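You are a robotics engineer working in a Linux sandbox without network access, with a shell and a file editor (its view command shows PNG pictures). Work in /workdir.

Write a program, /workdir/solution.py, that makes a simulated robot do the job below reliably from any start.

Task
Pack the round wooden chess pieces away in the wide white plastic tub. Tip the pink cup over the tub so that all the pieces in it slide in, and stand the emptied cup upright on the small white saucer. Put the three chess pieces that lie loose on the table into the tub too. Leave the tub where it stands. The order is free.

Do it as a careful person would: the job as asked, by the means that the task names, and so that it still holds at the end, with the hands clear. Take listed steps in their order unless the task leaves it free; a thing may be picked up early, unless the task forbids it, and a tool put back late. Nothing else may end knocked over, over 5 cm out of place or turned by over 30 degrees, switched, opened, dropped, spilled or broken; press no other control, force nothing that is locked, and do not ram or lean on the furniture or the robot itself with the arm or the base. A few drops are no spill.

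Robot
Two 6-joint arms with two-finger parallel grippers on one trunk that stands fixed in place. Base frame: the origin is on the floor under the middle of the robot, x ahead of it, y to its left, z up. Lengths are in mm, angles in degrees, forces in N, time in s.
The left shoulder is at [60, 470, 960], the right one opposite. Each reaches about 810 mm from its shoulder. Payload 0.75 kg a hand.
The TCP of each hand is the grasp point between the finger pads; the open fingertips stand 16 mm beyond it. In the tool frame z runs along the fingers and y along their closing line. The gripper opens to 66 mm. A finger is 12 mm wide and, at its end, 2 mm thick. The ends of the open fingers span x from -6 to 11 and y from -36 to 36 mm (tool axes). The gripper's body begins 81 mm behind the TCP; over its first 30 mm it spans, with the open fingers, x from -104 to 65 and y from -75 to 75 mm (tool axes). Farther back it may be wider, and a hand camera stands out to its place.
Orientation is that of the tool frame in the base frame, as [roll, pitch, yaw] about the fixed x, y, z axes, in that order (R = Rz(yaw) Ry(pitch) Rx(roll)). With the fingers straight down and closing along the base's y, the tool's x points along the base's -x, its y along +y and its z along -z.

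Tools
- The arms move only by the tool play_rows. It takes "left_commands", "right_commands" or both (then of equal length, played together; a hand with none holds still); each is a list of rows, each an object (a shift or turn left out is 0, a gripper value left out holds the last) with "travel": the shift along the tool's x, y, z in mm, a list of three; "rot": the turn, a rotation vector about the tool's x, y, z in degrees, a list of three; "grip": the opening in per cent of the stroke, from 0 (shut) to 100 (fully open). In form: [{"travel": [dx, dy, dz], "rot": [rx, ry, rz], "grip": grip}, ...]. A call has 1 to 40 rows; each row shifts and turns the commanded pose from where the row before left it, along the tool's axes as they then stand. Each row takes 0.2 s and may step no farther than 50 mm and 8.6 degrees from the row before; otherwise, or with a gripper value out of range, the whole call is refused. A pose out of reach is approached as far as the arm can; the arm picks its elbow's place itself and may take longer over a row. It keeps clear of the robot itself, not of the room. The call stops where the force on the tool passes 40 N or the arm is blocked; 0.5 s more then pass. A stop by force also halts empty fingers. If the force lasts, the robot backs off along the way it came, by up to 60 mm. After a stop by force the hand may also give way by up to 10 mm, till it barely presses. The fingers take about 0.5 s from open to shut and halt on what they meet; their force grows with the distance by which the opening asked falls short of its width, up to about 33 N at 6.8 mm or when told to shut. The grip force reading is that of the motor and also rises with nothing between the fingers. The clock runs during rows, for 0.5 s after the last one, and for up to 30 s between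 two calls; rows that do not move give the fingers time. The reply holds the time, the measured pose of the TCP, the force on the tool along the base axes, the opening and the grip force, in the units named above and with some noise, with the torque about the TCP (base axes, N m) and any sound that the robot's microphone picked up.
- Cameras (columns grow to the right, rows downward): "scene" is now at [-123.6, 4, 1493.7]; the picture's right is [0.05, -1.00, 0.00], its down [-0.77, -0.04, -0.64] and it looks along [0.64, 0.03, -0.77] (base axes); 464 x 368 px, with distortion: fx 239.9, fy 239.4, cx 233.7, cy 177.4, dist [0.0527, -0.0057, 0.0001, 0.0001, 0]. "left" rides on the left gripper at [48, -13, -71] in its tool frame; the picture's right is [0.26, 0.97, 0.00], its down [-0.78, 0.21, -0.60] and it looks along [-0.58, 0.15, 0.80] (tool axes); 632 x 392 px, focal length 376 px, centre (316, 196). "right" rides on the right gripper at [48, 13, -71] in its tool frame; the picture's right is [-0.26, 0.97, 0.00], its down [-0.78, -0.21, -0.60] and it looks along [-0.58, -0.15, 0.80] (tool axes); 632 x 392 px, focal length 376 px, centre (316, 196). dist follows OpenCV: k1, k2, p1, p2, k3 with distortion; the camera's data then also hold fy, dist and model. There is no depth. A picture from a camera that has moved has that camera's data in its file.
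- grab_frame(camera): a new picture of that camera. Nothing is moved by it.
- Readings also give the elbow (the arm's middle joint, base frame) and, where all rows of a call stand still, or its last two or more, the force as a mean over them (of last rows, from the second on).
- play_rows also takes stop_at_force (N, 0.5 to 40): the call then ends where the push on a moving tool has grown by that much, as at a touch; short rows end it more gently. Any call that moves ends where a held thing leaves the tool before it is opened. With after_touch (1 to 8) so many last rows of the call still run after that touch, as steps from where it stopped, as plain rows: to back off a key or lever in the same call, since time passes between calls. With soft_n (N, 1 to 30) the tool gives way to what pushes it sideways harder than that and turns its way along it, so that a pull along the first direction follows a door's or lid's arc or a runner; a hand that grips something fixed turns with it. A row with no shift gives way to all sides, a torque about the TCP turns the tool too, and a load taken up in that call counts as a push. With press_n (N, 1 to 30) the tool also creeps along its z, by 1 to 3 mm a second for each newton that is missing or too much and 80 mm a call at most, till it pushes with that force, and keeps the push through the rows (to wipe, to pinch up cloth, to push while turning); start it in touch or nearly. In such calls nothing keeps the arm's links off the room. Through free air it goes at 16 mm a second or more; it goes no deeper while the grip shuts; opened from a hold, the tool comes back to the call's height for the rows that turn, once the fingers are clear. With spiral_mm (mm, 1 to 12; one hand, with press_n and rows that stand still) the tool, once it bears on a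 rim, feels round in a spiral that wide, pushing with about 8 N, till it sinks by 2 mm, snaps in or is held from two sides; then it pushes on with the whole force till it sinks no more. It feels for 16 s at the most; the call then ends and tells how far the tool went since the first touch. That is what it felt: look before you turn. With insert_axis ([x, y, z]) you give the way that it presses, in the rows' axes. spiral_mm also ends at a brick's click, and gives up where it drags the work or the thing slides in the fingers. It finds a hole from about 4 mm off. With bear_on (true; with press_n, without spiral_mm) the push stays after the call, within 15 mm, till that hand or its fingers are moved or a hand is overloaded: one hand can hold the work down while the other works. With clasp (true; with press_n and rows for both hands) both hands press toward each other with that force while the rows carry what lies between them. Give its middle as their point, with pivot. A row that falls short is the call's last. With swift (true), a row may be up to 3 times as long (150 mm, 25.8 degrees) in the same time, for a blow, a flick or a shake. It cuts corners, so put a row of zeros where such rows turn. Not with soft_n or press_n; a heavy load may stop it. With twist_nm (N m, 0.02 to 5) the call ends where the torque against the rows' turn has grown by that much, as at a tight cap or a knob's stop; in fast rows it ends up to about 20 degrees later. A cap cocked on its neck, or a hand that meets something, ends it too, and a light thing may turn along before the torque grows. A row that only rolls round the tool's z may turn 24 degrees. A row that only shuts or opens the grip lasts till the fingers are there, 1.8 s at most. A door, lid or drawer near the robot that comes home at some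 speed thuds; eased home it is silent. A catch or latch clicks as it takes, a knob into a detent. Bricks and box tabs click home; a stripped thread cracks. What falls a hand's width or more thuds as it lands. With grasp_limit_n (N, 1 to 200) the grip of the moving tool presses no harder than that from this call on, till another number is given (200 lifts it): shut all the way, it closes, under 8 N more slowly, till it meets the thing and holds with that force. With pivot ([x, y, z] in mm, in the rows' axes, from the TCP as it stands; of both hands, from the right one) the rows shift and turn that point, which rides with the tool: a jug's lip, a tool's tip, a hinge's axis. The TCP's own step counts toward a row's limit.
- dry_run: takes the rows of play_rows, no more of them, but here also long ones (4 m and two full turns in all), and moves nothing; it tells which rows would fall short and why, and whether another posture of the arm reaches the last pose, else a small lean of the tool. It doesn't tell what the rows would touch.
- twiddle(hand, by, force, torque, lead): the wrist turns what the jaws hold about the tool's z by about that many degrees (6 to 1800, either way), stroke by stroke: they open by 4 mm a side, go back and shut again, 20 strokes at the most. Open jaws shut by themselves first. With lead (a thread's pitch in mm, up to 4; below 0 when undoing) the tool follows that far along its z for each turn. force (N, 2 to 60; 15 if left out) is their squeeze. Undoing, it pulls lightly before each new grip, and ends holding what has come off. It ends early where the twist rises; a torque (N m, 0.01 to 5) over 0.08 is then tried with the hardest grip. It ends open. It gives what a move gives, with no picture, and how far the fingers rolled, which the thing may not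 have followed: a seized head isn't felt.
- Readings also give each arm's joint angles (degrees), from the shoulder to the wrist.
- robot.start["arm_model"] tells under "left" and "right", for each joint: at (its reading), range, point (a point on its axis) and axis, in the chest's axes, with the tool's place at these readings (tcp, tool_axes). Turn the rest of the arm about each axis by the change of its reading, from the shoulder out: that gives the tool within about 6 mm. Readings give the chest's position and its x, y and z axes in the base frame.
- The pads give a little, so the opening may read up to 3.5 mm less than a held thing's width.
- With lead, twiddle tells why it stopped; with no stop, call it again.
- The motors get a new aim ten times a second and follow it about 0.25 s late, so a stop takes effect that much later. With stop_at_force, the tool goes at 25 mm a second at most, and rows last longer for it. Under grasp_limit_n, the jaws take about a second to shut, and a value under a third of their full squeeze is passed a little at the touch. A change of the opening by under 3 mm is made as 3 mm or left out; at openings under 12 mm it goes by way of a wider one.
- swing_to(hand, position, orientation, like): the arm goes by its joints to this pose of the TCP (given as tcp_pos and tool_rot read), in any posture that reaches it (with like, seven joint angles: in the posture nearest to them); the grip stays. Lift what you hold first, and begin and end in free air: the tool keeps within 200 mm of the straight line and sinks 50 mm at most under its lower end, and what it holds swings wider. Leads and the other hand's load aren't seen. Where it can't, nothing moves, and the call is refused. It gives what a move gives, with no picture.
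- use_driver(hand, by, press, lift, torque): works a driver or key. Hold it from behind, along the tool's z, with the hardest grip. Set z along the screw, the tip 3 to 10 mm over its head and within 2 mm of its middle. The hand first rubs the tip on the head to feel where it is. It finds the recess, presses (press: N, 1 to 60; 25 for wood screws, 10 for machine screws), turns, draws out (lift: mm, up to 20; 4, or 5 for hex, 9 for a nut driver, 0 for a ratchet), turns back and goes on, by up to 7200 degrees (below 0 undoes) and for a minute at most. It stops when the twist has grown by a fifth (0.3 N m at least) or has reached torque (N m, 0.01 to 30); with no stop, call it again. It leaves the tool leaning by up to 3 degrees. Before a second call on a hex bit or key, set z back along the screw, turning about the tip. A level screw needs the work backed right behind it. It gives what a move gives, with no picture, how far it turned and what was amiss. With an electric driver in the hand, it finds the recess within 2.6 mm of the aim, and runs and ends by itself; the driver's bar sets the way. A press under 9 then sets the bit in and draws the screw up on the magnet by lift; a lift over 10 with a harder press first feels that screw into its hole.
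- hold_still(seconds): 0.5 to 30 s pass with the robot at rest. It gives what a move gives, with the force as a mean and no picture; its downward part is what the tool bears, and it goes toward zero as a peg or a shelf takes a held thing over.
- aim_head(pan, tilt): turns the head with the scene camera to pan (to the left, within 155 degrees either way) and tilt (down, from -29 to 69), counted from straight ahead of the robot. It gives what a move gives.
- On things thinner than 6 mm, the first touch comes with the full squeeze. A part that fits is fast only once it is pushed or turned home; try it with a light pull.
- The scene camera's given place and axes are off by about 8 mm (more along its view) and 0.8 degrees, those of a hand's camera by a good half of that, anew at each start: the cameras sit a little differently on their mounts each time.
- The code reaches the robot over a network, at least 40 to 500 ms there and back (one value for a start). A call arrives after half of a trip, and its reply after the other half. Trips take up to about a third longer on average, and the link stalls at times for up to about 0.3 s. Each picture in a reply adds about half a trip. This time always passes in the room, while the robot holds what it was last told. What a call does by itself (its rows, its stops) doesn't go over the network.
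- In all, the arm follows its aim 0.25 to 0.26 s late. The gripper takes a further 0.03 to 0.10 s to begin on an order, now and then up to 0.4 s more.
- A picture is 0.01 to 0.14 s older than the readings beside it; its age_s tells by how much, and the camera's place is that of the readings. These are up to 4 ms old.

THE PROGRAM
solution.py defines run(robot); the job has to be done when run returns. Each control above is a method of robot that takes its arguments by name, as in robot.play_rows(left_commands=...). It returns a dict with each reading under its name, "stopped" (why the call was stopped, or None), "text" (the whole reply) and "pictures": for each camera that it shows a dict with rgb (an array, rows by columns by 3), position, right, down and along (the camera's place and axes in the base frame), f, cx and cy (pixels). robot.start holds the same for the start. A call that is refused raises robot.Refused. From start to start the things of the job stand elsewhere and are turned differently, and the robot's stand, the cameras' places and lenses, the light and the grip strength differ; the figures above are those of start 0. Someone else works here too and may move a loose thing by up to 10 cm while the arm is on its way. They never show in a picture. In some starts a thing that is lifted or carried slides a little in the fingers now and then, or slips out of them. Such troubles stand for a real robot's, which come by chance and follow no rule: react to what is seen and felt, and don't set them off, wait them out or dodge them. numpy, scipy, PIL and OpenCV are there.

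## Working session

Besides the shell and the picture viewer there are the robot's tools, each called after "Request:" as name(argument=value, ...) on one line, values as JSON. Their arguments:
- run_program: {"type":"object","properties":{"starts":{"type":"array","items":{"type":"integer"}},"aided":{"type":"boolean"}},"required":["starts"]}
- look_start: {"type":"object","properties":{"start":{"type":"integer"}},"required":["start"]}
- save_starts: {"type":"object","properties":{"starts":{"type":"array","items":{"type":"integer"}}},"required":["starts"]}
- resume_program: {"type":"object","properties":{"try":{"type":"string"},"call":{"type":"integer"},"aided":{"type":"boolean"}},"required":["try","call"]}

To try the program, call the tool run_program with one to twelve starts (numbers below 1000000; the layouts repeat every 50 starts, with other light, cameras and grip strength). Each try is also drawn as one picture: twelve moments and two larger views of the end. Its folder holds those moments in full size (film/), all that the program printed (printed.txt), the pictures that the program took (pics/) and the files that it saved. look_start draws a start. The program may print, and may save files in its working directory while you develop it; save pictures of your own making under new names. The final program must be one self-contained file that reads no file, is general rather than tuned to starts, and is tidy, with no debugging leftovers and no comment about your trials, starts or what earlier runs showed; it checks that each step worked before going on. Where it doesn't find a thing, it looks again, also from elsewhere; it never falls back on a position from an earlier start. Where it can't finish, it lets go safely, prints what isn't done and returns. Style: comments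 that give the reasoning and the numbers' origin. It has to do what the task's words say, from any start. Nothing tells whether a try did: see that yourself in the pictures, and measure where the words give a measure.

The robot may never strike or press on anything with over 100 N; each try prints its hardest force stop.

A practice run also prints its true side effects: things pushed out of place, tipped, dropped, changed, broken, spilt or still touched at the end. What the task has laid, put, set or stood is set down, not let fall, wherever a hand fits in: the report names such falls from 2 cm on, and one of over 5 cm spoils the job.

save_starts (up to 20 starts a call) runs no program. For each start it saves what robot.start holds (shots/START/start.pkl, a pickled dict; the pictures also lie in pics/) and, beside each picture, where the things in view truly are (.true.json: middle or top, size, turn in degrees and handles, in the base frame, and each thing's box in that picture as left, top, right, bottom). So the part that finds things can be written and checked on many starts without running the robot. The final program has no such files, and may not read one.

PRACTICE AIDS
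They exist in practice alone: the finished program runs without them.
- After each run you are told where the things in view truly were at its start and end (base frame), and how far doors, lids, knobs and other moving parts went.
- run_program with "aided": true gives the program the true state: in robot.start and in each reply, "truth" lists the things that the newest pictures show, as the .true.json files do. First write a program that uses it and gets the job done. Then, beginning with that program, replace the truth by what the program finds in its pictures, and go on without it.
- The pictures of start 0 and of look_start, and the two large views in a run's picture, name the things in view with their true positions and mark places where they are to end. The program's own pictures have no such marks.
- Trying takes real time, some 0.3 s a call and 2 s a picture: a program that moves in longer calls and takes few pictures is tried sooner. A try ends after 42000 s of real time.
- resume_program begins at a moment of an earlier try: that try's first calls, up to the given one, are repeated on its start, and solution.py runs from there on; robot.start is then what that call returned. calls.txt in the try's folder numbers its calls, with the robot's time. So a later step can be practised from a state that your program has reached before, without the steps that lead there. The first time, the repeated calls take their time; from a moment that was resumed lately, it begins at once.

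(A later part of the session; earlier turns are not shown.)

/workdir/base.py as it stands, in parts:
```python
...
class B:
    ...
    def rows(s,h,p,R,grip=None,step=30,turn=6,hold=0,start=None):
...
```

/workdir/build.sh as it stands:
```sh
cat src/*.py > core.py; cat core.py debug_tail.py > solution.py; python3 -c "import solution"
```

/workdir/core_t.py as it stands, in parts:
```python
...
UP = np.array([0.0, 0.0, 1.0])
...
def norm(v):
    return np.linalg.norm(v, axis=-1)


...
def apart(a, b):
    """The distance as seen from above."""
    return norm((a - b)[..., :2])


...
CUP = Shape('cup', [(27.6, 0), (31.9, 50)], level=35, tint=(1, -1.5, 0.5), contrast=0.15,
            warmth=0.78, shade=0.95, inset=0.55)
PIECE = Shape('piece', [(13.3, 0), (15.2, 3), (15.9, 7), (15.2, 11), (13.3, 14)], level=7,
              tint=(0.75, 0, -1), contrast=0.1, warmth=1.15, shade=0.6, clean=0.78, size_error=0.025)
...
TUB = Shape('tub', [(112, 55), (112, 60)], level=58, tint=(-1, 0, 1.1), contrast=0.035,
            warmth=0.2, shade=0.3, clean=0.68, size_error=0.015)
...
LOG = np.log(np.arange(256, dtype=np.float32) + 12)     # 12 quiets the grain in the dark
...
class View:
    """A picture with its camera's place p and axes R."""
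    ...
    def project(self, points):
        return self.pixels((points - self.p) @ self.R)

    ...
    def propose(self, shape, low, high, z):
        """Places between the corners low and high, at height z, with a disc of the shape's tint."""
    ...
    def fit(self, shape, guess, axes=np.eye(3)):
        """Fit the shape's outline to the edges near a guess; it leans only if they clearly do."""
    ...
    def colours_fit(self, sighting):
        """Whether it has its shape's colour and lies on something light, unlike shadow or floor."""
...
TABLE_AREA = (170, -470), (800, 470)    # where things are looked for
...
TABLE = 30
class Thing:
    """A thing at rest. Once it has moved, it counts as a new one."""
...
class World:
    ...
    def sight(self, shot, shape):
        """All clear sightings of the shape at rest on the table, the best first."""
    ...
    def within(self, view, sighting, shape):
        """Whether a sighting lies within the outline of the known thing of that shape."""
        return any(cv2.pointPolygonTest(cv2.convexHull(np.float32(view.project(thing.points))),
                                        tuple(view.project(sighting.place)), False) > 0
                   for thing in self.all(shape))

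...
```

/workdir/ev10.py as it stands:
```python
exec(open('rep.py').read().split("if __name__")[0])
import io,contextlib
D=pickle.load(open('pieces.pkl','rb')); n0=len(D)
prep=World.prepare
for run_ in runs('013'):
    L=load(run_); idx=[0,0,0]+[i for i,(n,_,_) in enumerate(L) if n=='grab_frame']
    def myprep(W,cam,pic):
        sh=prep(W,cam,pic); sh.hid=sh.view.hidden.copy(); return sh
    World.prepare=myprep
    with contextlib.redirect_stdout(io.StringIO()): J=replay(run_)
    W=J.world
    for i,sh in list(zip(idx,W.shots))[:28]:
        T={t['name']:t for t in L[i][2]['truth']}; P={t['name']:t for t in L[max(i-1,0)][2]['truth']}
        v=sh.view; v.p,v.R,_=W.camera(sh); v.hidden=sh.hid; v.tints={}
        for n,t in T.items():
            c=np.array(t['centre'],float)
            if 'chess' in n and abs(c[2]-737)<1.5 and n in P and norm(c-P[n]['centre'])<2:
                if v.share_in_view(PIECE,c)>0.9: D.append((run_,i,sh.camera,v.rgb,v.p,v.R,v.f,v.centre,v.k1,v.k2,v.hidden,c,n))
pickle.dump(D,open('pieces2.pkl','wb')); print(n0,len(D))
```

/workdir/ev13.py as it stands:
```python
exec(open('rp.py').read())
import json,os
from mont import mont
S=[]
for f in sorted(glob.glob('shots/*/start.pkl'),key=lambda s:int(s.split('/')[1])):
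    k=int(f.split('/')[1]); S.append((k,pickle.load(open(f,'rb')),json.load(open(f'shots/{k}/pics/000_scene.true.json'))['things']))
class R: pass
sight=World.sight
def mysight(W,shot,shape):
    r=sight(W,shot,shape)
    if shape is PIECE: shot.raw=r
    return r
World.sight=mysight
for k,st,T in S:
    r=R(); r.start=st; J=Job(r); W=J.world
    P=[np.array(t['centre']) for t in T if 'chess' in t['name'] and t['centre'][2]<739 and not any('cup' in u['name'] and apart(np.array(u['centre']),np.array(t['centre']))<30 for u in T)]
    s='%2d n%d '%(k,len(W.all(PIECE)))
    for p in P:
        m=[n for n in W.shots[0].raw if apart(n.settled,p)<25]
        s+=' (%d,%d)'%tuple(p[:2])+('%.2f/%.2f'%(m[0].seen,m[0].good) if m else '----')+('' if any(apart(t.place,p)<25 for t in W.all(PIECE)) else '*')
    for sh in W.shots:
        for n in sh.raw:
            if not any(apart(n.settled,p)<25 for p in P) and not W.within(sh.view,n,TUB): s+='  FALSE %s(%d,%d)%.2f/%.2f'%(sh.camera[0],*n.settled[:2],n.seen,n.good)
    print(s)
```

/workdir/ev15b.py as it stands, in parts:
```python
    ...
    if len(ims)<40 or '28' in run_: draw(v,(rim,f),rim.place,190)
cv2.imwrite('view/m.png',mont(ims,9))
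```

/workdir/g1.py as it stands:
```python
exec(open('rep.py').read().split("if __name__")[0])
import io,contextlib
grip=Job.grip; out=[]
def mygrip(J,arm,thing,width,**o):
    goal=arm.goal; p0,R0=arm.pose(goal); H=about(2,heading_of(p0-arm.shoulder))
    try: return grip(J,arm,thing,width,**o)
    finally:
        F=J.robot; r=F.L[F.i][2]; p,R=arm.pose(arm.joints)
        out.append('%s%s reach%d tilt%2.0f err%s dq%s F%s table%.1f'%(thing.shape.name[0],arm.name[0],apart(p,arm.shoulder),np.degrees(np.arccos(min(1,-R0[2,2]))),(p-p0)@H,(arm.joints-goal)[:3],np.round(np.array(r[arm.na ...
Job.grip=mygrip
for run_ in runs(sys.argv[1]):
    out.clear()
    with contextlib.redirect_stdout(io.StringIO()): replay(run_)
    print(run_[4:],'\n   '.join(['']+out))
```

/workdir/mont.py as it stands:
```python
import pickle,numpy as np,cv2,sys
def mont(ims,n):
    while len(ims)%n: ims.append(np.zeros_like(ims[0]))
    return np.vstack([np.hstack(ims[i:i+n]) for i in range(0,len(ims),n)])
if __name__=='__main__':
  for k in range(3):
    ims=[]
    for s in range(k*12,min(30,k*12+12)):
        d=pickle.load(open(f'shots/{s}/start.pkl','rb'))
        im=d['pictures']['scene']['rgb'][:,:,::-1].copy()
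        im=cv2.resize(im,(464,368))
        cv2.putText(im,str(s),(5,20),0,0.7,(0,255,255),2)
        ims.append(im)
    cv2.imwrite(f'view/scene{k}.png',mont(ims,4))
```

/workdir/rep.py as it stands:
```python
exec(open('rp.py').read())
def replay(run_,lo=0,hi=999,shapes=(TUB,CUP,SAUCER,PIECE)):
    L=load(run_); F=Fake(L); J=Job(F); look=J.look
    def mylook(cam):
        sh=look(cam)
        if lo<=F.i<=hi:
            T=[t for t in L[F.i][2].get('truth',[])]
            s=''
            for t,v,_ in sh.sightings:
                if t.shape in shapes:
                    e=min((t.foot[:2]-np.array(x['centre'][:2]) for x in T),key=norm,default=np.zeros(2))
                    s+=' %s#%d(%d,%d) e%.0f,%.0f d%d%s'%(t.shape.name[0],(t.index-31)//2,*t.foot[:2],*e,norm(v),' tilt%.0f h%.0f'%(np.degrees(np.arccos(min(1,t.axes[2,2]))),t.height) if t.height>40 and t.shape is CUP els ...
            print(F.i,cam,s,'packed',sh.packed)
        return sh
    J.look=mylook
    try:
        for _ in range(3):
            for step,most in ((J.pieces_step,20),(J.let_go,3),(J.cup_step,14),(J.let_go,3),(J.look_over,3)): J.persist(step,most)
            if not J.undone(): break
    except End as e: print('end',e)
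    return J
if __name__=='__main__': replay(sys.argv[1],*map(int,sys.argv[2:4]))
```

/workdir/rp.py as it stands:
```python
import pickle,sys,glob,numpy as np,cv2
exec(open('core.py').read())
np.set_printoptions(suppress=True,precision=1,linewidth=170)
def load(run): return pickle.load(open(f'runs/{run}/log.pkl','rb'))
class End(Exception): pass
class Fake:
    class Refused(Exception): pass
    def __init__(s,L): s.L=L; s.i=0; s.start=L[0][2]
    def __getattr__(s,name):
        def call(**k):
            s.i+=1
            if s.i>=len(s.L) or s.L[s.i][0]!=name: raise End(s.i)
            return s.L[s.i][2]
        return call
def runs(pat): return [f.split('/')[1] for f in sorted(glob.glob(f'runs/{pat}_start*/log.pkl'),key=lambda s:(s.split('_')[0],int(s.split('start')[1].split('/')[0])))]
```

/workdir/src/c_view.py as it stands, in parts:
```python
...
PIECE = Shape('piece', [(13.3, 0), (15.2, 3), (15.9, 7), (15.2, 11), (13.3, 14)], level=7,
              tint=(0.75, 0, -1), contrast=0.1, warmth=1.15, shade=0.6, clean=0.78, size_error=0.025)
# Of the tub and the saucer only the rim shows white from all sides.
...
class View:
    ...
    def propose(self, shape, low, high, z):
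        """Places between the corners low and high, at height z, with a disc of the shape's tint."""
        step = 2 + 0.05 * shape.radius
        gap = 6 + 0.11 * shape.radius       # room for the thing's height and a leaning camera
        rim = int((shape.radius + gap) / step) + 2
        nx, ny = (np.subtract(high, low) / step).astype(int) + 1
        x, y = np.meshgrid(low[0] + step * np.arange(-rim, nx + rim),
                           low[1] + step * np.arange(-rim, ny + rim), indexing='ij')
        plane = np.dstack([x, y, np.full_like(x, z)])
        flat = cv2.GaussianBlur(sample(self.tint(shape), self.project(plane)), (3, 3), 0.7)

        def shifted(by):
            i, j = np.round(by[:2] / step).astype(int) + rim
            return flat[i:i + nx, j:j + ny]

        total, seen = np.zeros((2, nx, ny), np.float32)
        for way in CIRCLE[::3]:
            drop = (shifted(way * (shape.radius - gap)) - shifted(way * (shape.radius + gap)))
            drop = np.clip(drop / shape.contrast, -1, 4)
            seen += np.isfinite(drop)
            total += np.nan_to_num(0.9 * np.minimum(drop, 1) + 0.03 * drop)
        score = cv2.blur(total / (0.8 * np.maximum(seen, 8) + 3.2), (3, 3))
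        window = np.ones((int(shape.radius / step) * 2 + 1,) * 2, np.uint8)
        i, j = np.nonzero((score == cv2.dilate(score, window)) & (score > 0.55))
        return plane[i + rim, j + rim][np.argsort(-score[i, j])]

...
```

```bash
cd /workdir && sed -e "s/pieces.pkl/pieces2.pkl/; s/runs('013')/runs('014')/; s/open('pieces2.pkl','wb')/open('pieces3.pkl','wb')/; s/\[:28\]//" ev10.py > ev10b.py && python3 ev10b.py && cat > ev19.py <<'EOF'
exec(open('rp.py').read())
D=pickle.load(open('pieces3.pkl','rb'))
def mk(d):
    v=View.__new__(View); v.rgb,v.p,v.R,v.f,v.centre,v.k1,v.k2,v.hidden=d[3:11]; v.log=cv2.LUT(v.rgb,LOG); v.tints={}; return v
np.set_printoptions(precision=2)
res={}
tints=[(0.75,0,-1),(0.85,0,-1),(1,0,-1),(1.1,0,-1),(1.3,-0.4,-1),(1.5,-0.6,-1),(2,-1,-1),(0.5,0,-1)]
for tint in tints:
    PIECE.tint=np.float32(tint); rows=[]; rng=np.random.default_rng(0)
    for d in D:
        v=mk(d); c=d[11]; size=15.9*v.f[0]/norm(c-v.p)
        r=v.fit(PIECE,c+np.r_[rng.normal(0,2.5,2),0])
        if r:
            ray=r.place-v.p; sc=(737-v.p[2])/ray[2]
            rows.append((size,r.good,sc,norm(v.p+sc*ray-c)))
        else: rows.append((size,0,0,99))
    res[tint]=np.array(rows,float)
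def show(nm,A):
    print(nm)
    for lo,hi in ((0,9),(9,25),(25,99)):
        B=A[(A[:,0]>lo)&(A[:,0]<=hi)]; print('  ',lo,len(B),'good',np.percentile(B[:,1],[0,2,5,20,50]),'scale',np.percentile(B[:,2],[0,5,50,95,100]),'err',np.percentile(B[:,3],[50,95]))
for t in tints: show(t,res[t])
for a,b in ((0,2),(0,5),(0,6),(7,2)):
    A,B=res[tints[a]],res[tints[b]]; show((tints[a],tints[b]),np.where(A[:,1:2]>=B[:,1:2],A,B))
EOF
python3 ev19.py
```

```text
281 428
(0.75, 0, -1)
   0 153 good [0.   0.76 0.93 1.   1.  ] scale [0.   0.96 0.99 1.02 1.08] err [3.27 8.53]
   9 116 good [0.68 0.74 0.89 0.97 1.  ] scale [0.96 0.97 0.99 1.02 1.05] err [2.9  7.39]
   25 159 good [0.59 0.66 0.73 0.88 0.98] scale [0.98 0.99 1.   1.04 1.14] err [2.99 7.43]
(0.85, 0, -1)
   0 153 good [0.   0.76 0.93 1.   1.  ] scale [0.   0.95 0.98 1.02 1.08] err [3.28 8.47]
   9 116 good [0.68 0.76 0.89 0.97 1.  ] scale [0.95 0.97 0.99 1.02 1.05] err [2.91 7.34]
   25 159 good [0.69 0.71 0.81 0.94 0.99] scale [0.98 0.99 1.   1.03 1.06] err [3.02 7.42]
(1, 0, -1)
   0 153 good [0.   0.67 0.95 1.   1.  ] scale [0.   0.95 0.98 1.01 1.05] err [3.29 8.3 ]
   9 116 good [0.68 0.76 0.89 0.98 1.  ] scale [0.95 0.97 0.99 1.02 1.05] err [2.97 7.27]
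   25 159 good [0.78 0.87 0.91 0.97 1.  ] scale [0.98 0.99 1.   1.02 1.03] err [3.09 7.28]
(1.1, 0, -1)
   0 153 good [0.   0.63 0.94 1.   1.  ] scale [0.   0.93 0.97 1.01 1.04] err [3.3  8.23]
   9 116 good [0.68 0.74 0.84 0.97 1.  ] scale [0.95 0.97 0.98 1.02 1.05] err [3.   7.17]
   25 159 good [0.87 0.89 0.93 0.97 1.  ] scale [0.98 0.99 1.   1.02 1.03] err [3.11 7.17]
(1.3, -0.4, -1)
   0 153 good [0.   0.77 0.94 1.   1.  ] scale [0.   0.95 0.98 1.02 1.07] err [3.35 8.43]
   9 116 good [0.68 0.77 0.91 0.97 1.  ] scale [0.95 0.97 0.99 1.02 1.05] err [2.92 7.33]
   25 159 good [0.77 0.85 0.88 0.96 0.99] scale [0.98 0.99 1.   1.02 1.03] err [3.07 7.41]
(1.5, -0.6, -1)
   0 153 good [0.   0.76 0.94 1.   1.  ] scale [0.   0.95 0.98 1.02 1.06] err [3.38 8.43]
   9 116 good [0.68 0.76 0.9  0.97 1.  ] scale [0.95 0.97 0.99 1.02 1.05] err [2.91 7.34]
   25 159 good [0.76 0.86 0.88 0.96 1.  ] scale [0.98 0.99 1.   1.02 1.03] err [3.03 7.41]
(2, -1, -1)
   0 153 good [0.   0.76 0.95 1.   1.  ] scale [0.   0.94 0.98 1.01 1.07] err [3.38 8.37]
   9 116 good [0.68 0.76 0.9  0.97 1.  ] scale [0.95 0.97 0.99 1.02 1.05] err [2.93 7.25]
   25 159 good [0.82 0.86 0.92 0.97 1.  ] scale [0.98 0.99 1.   1.02 1.03] err [3.08 7.37]
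(0.5, 0, -1)
   0 153 good [0.   0.76 0.93 1.   1.  ] scale [0.   0.97 0.99 1.03 1.1 ] err [3.24 8.64]
   9 116 good [0.67 0.75 0.91 0.97 1.  ] scale [0.97 0.98 1.   1.02 1.05] err [2.89 7.49]
   25 159 good [0.43 0.56 0.6  0.76 0.93] scale [0.97 0.98 1.   1.06 1.14] err [2.93 7.55]
((0.75, 0, -1), (1, 0, -1))
   0 153 good [0.   0.76 0.95 1.   1.  ] scale [0.   0.96 0.99 1.02 1.08] err [3.27 8.53]
   9 116 good [0.68 0.78 0.89 0.98 1.  ] scale [0.96 0.97 0.99 1.02 1.05] err [2.9  7.39]
   25 159 good [0.78 0.87 0.91 0.97 1.  ] scale [0.98 0.99 1.   1.02 1.04] err [3.08 7.28]
((0.75, 0, -1), (1.5, -0.6, -1))
   0 153 good [0.   0.77 0.96 1.   1.  ] scale [0.   0.96 0.99 1.02 1.06] err [3.27 8.53]
   9 116 good [0.68 0.78 0.91 0.98 1.  ] scale [0.96 0.97 0.99 1.02 1.05] err [2.9  7.39]
   25 159 good [0.76 0.86 0.89 0.97 1.  ] scale [0.98 0.99 1.   1.02 1.04] err [3.03 7.42]
((0.75, 0, -1), (2, -1, -1))
   0 153 good [0.   0.77 0.98 1.   1.  ] scale [0.   0.96 0.99 1.02 1.07] err [3.27 8.53]
   9 116 good [0.68 0.78 0.91 1.   1.  ] scale [0.96 0.97 0.99 1.02 1.05] err [2.9  7.39]
   25 159 good [0.82 0.87 0.92 0.97 1.  ] scale [0.98 0.99 1.   1.02 1.04] err [3.08 7.37]
((0.5, 0, -1), (1, 0, -1))
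   0 153 good [0.   0.76 0.95 1.   1.  ] scale [0.   0.96 0.99 1.03 1.1 ] err [3.24 8.64]
   9 116 good [0.68 0.79 0.92 1.   1.  ] scale [0.96 0.98 1.   1.02 1.05] err [2.89 7.49]
   25 159 good [0.78 0.87 0.91 0.97 1.  ] scale [0.98 0.99 1.   1.02 1.03] err [3.09 7.28]
```

```bash
cd /workdir && cat > ev20.py <<'EOF'
exec(open('rp.py').read())
import os
D=pickle.load(open('pieces3.pkl','rb'))
if not os.path.exists('truth3.pkl'):
    TT={}
    for run_ in sorted({d[0] for d in D}):
        L=load(run_)
        for d in D:
            if d[0]==run_: TT[run_,d[1]]=L[d[1]][2]['truth']
    pickle.dump(TT,open('truth3.pkl','wb'))
TT=pickle.load(open('truth3.pkl','rb'))
def mk(d):
    v=View.__new__(View); v.rgb,v.p,v.R,v.f,v.centre,v.k1,v.k2,v.hidden=d[3:11]; v.log=cv2.LUT(v.rgb,LOG); v.tints={}; return v
G={}
for d in D: G.setdefault(d[:3],[]).append(d)
class W0(World):
    def __init__(s): s.x=np.zeros(TABLE+1); s.things=[]
    def camera(s,shot): return shot.view.p,shot.view.R,None
class S0: pass
def ev(verbose=False):
    miss=[];fp=[]
    for key,ds in G.items():
        sh=S0(); sh.view=v=mk(ds[0]); W=W0(); T=TT[key[:2]]
        for t in T:
            if t['name']=='coconut basin': Thing(W,TUB,np.r_[t['centre'][:2],788])
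            if t['name']=='plastic cup': Thing(W,CUP,np.array(t['centre'])+10*UP)
        S=[n for n in W.sight(sh,PIECE) if n.seen*n.good>(0.6 if n.size>6 else 0.75) and not W.within(v,n,TUB) and not W.within(v,n,CUP)]
        for d in ds:
            if not any(apart(n.settled,d[11])<20 for n in S): miss.append('%s:%d%s'%(d[0][1:3]+'_'+d[0][9:],d[1],d[2][0]))
        for n in S:
            if not any('chess' in t['name'] and apart(n.settled,np.array(t['centre']))<30 for t in T): fp.append('%s:%d%s(%d,%d)'%(key[0][1:3]+'_'+key[0][9:],key[1],key[2][0],*n.settled[:2]))
    print('miss',len(miss),' '.join(miss)[:400]); print('   fp',len(fp),' '.join(fp)[:400])
if __name__=='__main__':
  for tint,con in [((0.75,0,-1),.1),((1,0,-1),.1),((1,0,-1),.07),((1.4,-.5,-1),.1),((1.5,-.5,-1),.1),((2,-1,-1),.12)]:
    PIECE.tint=np.float32(tint); PIECE.contrast=con; print(tint,con,end=' '); ev()
EOF
time python3 ev20.py
```

```text
(0.75, 0, -1) 0.1 miss 45 09_1:4l 09_1:9l 09_3:0r 09_3:9r 09_7:2s 09_8:2r 13_2:2l 13_2:3l 13_2:10l 13_2:12l 13_2:15l 13_2:18l 13_2:28l 13_2:42l 13_3:0r 13_7:29r 13_8:9r 13_8:13l 13_16:17s 13_16:21s 13_17:2l 14_2:2l 14_2:9l 14_18:2r 14_18:5r 14_18:17l 14_20:2r 14_21:0s 14_21:19s 14_22:2l 14_22:4l 14_22:20s 14_23:0r 14_23:8l 14_23:11l 14_23:12l 14_23:19r 14_23:23l 14_23:26l 14_23:28s 14_24:14l 14_27:1s 14_27:6l 14_27:12r 14_
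   fp 0 
(1, 0, -1) 0.1 miss 32 09_3:0r 09_7:2s 13_2:12l 13_2:15l 13_2:18l 13_2:28l 13_2:31l 13_2:35l 13_2:38l 13_2:42l 13_2:49l 13_3:0r 13_8:13l 13_16:17s 13_16:21s 14_2:11l 14_18:5r 14_18:17l 14_21:0s 14_21:19s 14_22:4l 14_22:20s 14_23:0s 14_23:0r 14_23:8l 14_23:11l 14_23:12l 14_23:23l 14_23:26l 14_23:28s 14_24:14l 14_27:1s
   fp 0 
(1, 0, -1) 0.07 miss 31 09_3:0r 09_7:2s 08_0:0r 13_2:12l 13_2:15l 13_2:18l 13_2:28l 13_2:38l 13_2:42l 13_2:45l 13_2:49l 13_3:0r 13_8:13l 13_16:17s 13_16:21s 14_2:11l 14_18:5r 14_18:17l 14_21:0s 14_21:19s 14_22:4l 14_22:20s 14_23:0r 14_23:8l 14_23:11l 14_23:12l 14_23:23l 14_23:26l 14_23:28s 14_24:14l 14_27:1s
   fp 0 
(1.4, -0.5, -1) 0.1 miss 33 09_3:0r 09_7:2s 08_0:0r 13_2:12l 13_2:15l 13_2:18l 13_2:28l 13_2:38l 13_2:42l 13_2:49l 13_3:0r 13_8:13l 13_16:17s 13_16:21s 13_17:2l 14_2:11l 14_18:2r 14_18:5r 14_18:17l 14_21:0s 14_21:19s 14_22:4l 14_22:20s 14_23:0r 14_23:8l 14_23:11l 14_23:12l 14_23:23l 14_23:26l 14_23:28s 14_24:14l 14_27:1s 14_27:12r
   fp 0 
(1.5, -0.5, -1) 0.1 miss 31 09_3:0r 09_7:2s 08_0:0r 13_2:12l 13_2:15l 13_2:18l 13_2:28l 13_2:38l 13_2:42l 13_2:49l 13_3:0r 13_8:13l 13_16:17s 13_16:21s 14_2:11l 14_18:5r 14_18:17l 14_21:0s 14_21:19s 14_22:4l 14_22:8r 14_22:20s 14_23:0r 14_23:8l 14_23:11l 14_23:12l 14_23:26l 14_23:28s 14_24:14l 14_27:1s 14_27:12r
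   fp 2 13_2:0s(308,283) 14_2:0s(306,282)
(2, -1, -1) 0.12 miss 31 09_3:0r 09_7:2s 08_0:0r 13_2:12l 13_2:15l 13_2:18l 13_2:28l 13_2:38l 13_2:42l 13_2:49l 13_3:0r 13_8:13l 13_16:17s 13_16:21s 14_2:11l 14_18:5r 14_18:17l 14_21:0s 14_21:19s 14_22:4l 14_22:8r 14_22:20s 14_23:0r 14_23:8l 14_23:11l 14_23:12l 14_23:26l 14_23:28s 14_24:14l 14_27:1s 14_27:12r
   fp 0 
real	0m46.289s
user	0m45.849s
sys	0m0.459s
```

```bash
cd /workdir && cat > ev21.py <<'EOF'
exec(open('ev20.py').read().split("if __name__")[0])
from mont import mont
PIECE.tint=np.float32((1,0,-1)); ims=[]
for key,ds in G.items():
    sh=S0(); sh.view=v=mk(ds[0]); W=W0()
    S=[n for n in W.sight(sh,PIECE) if n.seen*n.good>(0.6 if n.size>6 else 0.75)]
    for d in ds:
        c=d[11]
        if any(apart(n.settled,c)<20 for n in S): continue
        P=v.propose(PIECE,*TABLE_AREA,737); k=[i for i,p in enumerate(P) if apart(p,c)<12]; r=v.fit(PIECE,P[k[0]] if k else c)
        size=15.9*v.f[0]/norm(c-v.p); rad=int(size*2.2)+2; u=v.project(c).astype(int); pad=lambda a:cv2.resize(cv2.copyMakeBorder(a,rad,rad,rad,rad,0)[u[1]:u[1]+2*rad,u[0]:u[0]+2*rad],(150,150),interpolation=cv2.INTER_NEAREST)
        a=pad(v.rgb[:,:,::-1].copy()); t=pad(np.nan_to_num(v.tint(PIECE))); b=cv2.cvtColor(np.uint8(np.clip((t-np.median(t))*250+80,0,255)),cv2.COLOR_GRAY2BGR)
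        cv2.putText(a,'%s_%s:%d'%(d[0][1:3],d[0][9:],d[1]),(2,12),0,.45,(255,0,0),1); cv2.putText(b,'p%s'%k+(' %.2f/%.2f c%d'%(r.seen,r.good,v.colours_fit(r)) if r else ''),(2,12),0,.4,(0,255,255),1)
        if r: cv2.putText(b,'sc%.2f'%((737-v.p[2])/(r.place-v.p)[2]),(2,145),0,.4,(0,255,255),1)
        ims.append(np.vstack([a,b]))
cv2.imwrite('view/m.png',mont(ims,11))
EOF
python3 ev21.py
```

```text
(no output)
```

View /workdir/view/m.png

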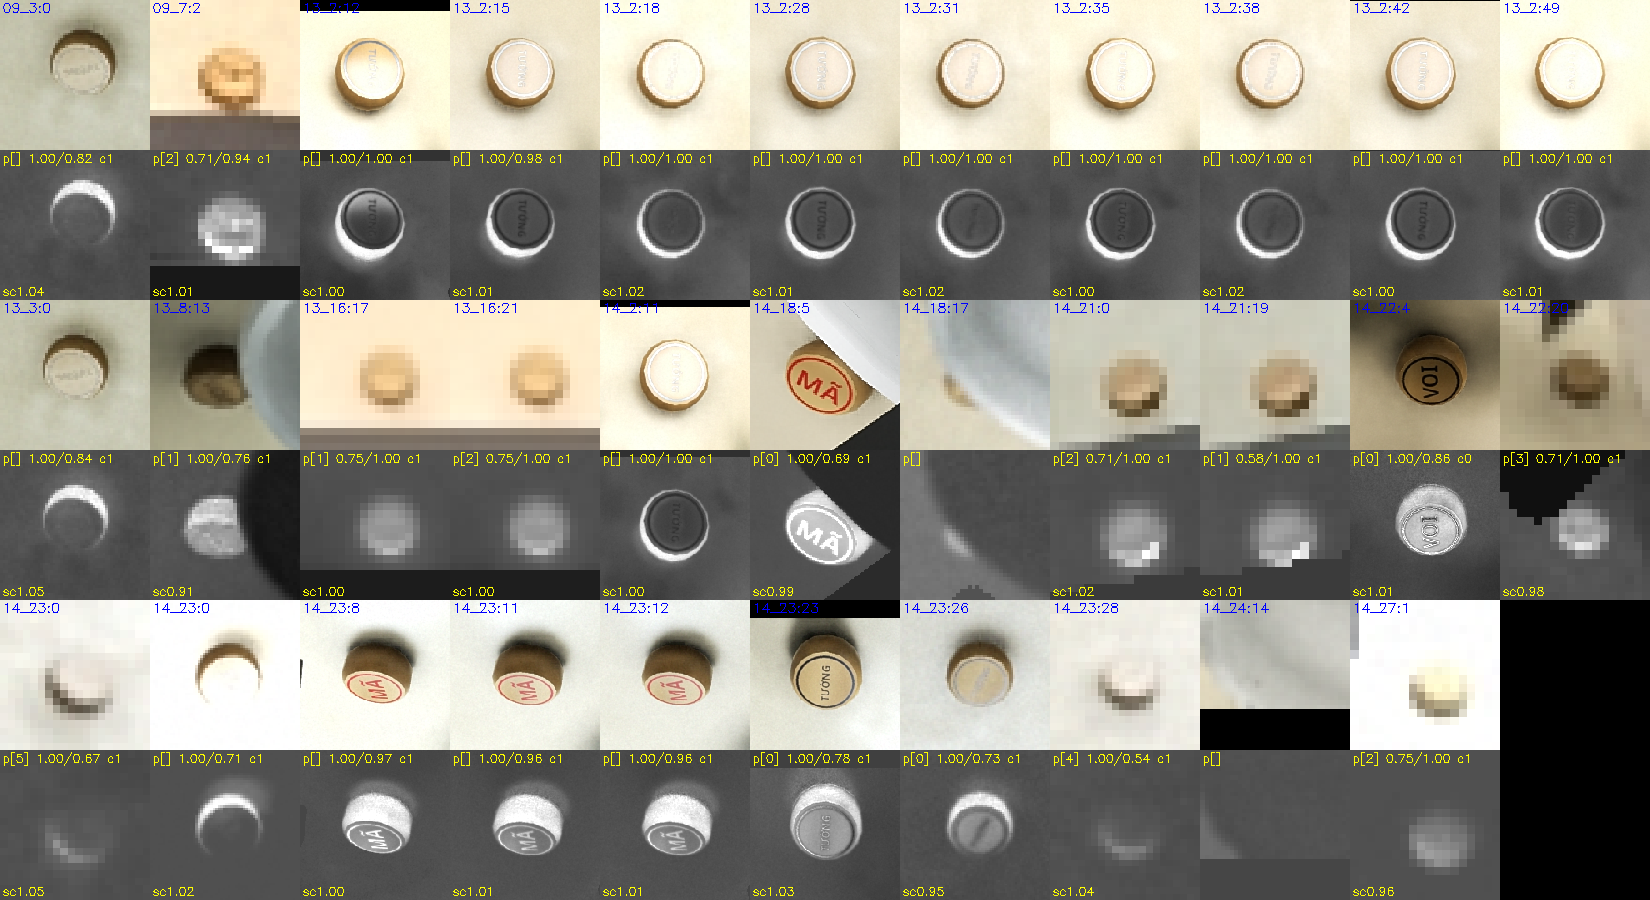

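```bash
cd /workdir && python3 - <<'EOF'
def sub(p,old,new):
    s=open(p).read(); assert s.count(old)==1,(p,old,s.count(old)); open(p,'w').write(s.replace(old,new))
c='src/c_view.py'
sub(c,"tint=(0.75, 0, -1), contrast=0.1","tint=(1, 0, -1), contrast=0.1")
sub(c,'''        def shifted(by):
            i, j = np.round(by[:2] / step).astype(int) + rim
            return flat[i:i + nx, j:j + ny]
''','''        def shifted(by):
            i, j = np.round(by[:2] / step).astype(int) + rim
            return flat[i:i + nx, j:j + ny]
''')
sub(c,'''            drop = (shifted(way * (shape.radius - gap)) - shifted(way * (shape.radius + gap)))
            drop = np.clip(drop / shape.contrast, -1, 4)
''','''            inside = shifted(way * (shape.radius - gap))
            if shape is PIECE:      # in glare only its side keeps the colour
                inside = np.max([inside] + [shifted(way * r) for r in (11, 13.5, 16)], 0)
            drop = np.clip((inside - shifted(way * (shape.radius + gap))) / shape.contrast, -1, 4)
''')
EOF
sh build.sh; cat > ev22.py <<'EOF'
s=open('ev20.py').read().split("if __name__")[0].replace("else 0.75","else FAR"); exec(s)
for FAR in (0.75,0.55,0.4): print(FAR,end=' '); ev()
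EOF
python3 ev22.py; python3 ev13.py | grep -E "\*|FALSE s|----"
```

```text
0.75 miss 21 09_3:0r 09_7:2s 13_3:0r 13_8:13l 13_16:17s 13_16:21s 14_18:5r 14_18:17l 14_21:0s 14_21:19s 14_22:4l 14_22:20s 14_23:0s 14_23:0r 14_23:11l 14_23:12l 14_23:23l 14_23:26l 14_23:28s 14_24:14l 14_27:1s
   fp 0 
0.55 miss 14 09_3:0r 13_3:0r 13_8:13l 14_18:5r 14_18:17l 14_22:4l 14_23:0s 14_23:0r 14_23:11l 14_23:12l 14_23:23l 14_23:26l 14_23:28s 14_24:14l
   fp 0 
0.4 miss 14 09_3:0r 13_3:0r 13_8:13l 14_18:5r 14_18:17l 14_22:4l 14_23:0s 14_23:0r 14_23:11l 14_23:12l 14_23:23l 14_23:26l 14_23:28s 14_24:14l
   fp 0 
 4 n2  (516,-217)1.00/1.00 (306,-77)1.00/1.00 (247,55)----*  FALSE r(539,-229)1.00/1.00
 7 n2  (502,-329)1.00/1.00 (243,-201)0.46/0.91* (310,-101)1.00/1.00  FALSE r(531,-338)1.00/1.00  FALSE r(336,-109)0.45/1.00
10 n2  (341,-222)1.00/1.00 (236,-198)----* (268,-98)0.83/1.00
13 n2  (414,-234)1.00/1.00 (346,-190)1.00/1.00 (246,-3)0.54/1.00*
15 n2  (377,-210)1.00/1.00 (241,-31)0.58/1.00* (289,-8)1.00/1.00
16 n2  (417,-210)1.00/1.00 (253,-55)0.54/1.00* (406,-104)1.00/1.00
17 n2  (511,-179)1.00/1.00 (302,-58)1.00/1.00 (222,3)----*
19 n2  (485,-187)1.00/1.00 (237,-41)----* (395,-77)1.00/1.00
21 n2  (521,-231)1.00/0.96 (324,-127)1.00/1.00 (253,38)0.71/1.00*
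22 n3  (568,-207)---- (326,-65)1.00/1.00 (404,89)1.00/1.00
23 n3  (383,-186)---- (266,-135)1.00/1.00 (443,-75)1.00/0.88
25 n3  (582,-202)---- (345,-173)1.00/1.00 (369,-76)1.00/1.00
28 n2  (429,-186)1.00/1.00 (251,-42)0.54/1.00* (366,17)1.00/1.00
```

```bash
cd /workdir && for v in 013 014; do sed "s/exec(open('rep.py').read().split(\"if __name__\")\[0\])/exec(open('rep.py').read().split(\"if __name__\")[0].replace(\"exec(open('rp.py').read())\",\"exec(open('rp.py').read().replace('core.py','core_$v.py'))\"))/" g1.py > g1v.py; python3 g1v.py $v; done > g.txt; python3 - <<'EOF'
import re,numpy as np
z=[];
for l in open('/workdir/g.txt'):
    m=re.search(r'(\w)\w reach(\d+) tilt\s*(\d+) err\[(.*?)\]',l)
    if l.startswith('start'): st=l.strip()
    if m:
        e=np.array(m[4].split(),float); z.append(e[2])
        if abs(e[2])>4 or np.abs(e[:2]).max()>6: print(st,l.strip())
print(len(z),np.percentile(z,[0,5,25,50,75,90,95,100]))
EOF
```

```text
start2 pl reach540 tilt 0 err[ 0.8 -3.5  7.9] dq[-0.3 -1.2  0.8] F[ 0 -1  6] table731.1
start2 cl reach454 tilt46 err[ 6.2 -5.4  7.9] dq[-0.3 -0.9 -0.7] F[-10   2   7] table730.0
start2 cl reach336 tilt38 err[ 2.2 -3.   5.7] dq[-0.3 -1.1  0.1] F[ 0 -2  8] table729.6
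start4 pr reach583 tilt 0 err[7.8 0.3 7.5] dq[ 0.1 -0.1 -1.2] F[15  0  6] table729.3
start8 cl reach479 tilt46 err[ 1.7 -1.7  4.7] dq[-0.1 -0.8  0.6] F[ 0 -1  0] table730.0
start16 pr reach447 tilt 0 err[ 1.  -6.7 -1.6] dq[-0.7  0.4 -0.4] F[ 3 -3  9] table729.4
start18 cl reach505 tilt46 err[-1.7 -5.8 -4.3] dq[-0.4  0.2  0.9] F[-5 -1  6] table730.6
start19 pl reach641 tilt24 err[ 0.8  7.  -0.5] dq[ 0.5  0.3 -0.5] F[-17   1   8] table729.2
start19 pr reach514 tilt 0 err[ 3.4  6.2 -0.9] dq[ 0.6  0.5 -0.9] F[-14   1   7] table729.7
start19 cl reach452 tilt46 err[4.3 1.6 7.4] dq[ 0.2 -0.8 -0.1] F[14  6  0] table729.5
start20 cl reach463 tilt46 err[-0.2 -0.5 -4.8] dq[ 0.   0.7 -0.2] F[12  4 -4] table728.9
start23 pl reach660 tilt36 err[ 1.9 -0.4  7.3] dq[ 0.  -0.7 -0.1] F[-7  0  5] table729.5
start23 pl reach583 tilt 0 err[5.3 1.3 8.5] dq[ 0.1 -0.8 -0.1] F[-23  -2   4] table730.0
start23 cl reach449 tilt46 err[ 3.3 -2.9  6.3] dq[-0.1 -0.6  0.2] F[12  4 -1] table729.7
start27 pl reach556 tilt 0 err[ 0.9 -0.5  4.8] dq[ 0.1 -0.4 -0.2] F[-15   0  14] table729.3
106 [-4.8   -2.475 -1.3   -0.35   1.3    2.55   7.05   8.5  ]
```

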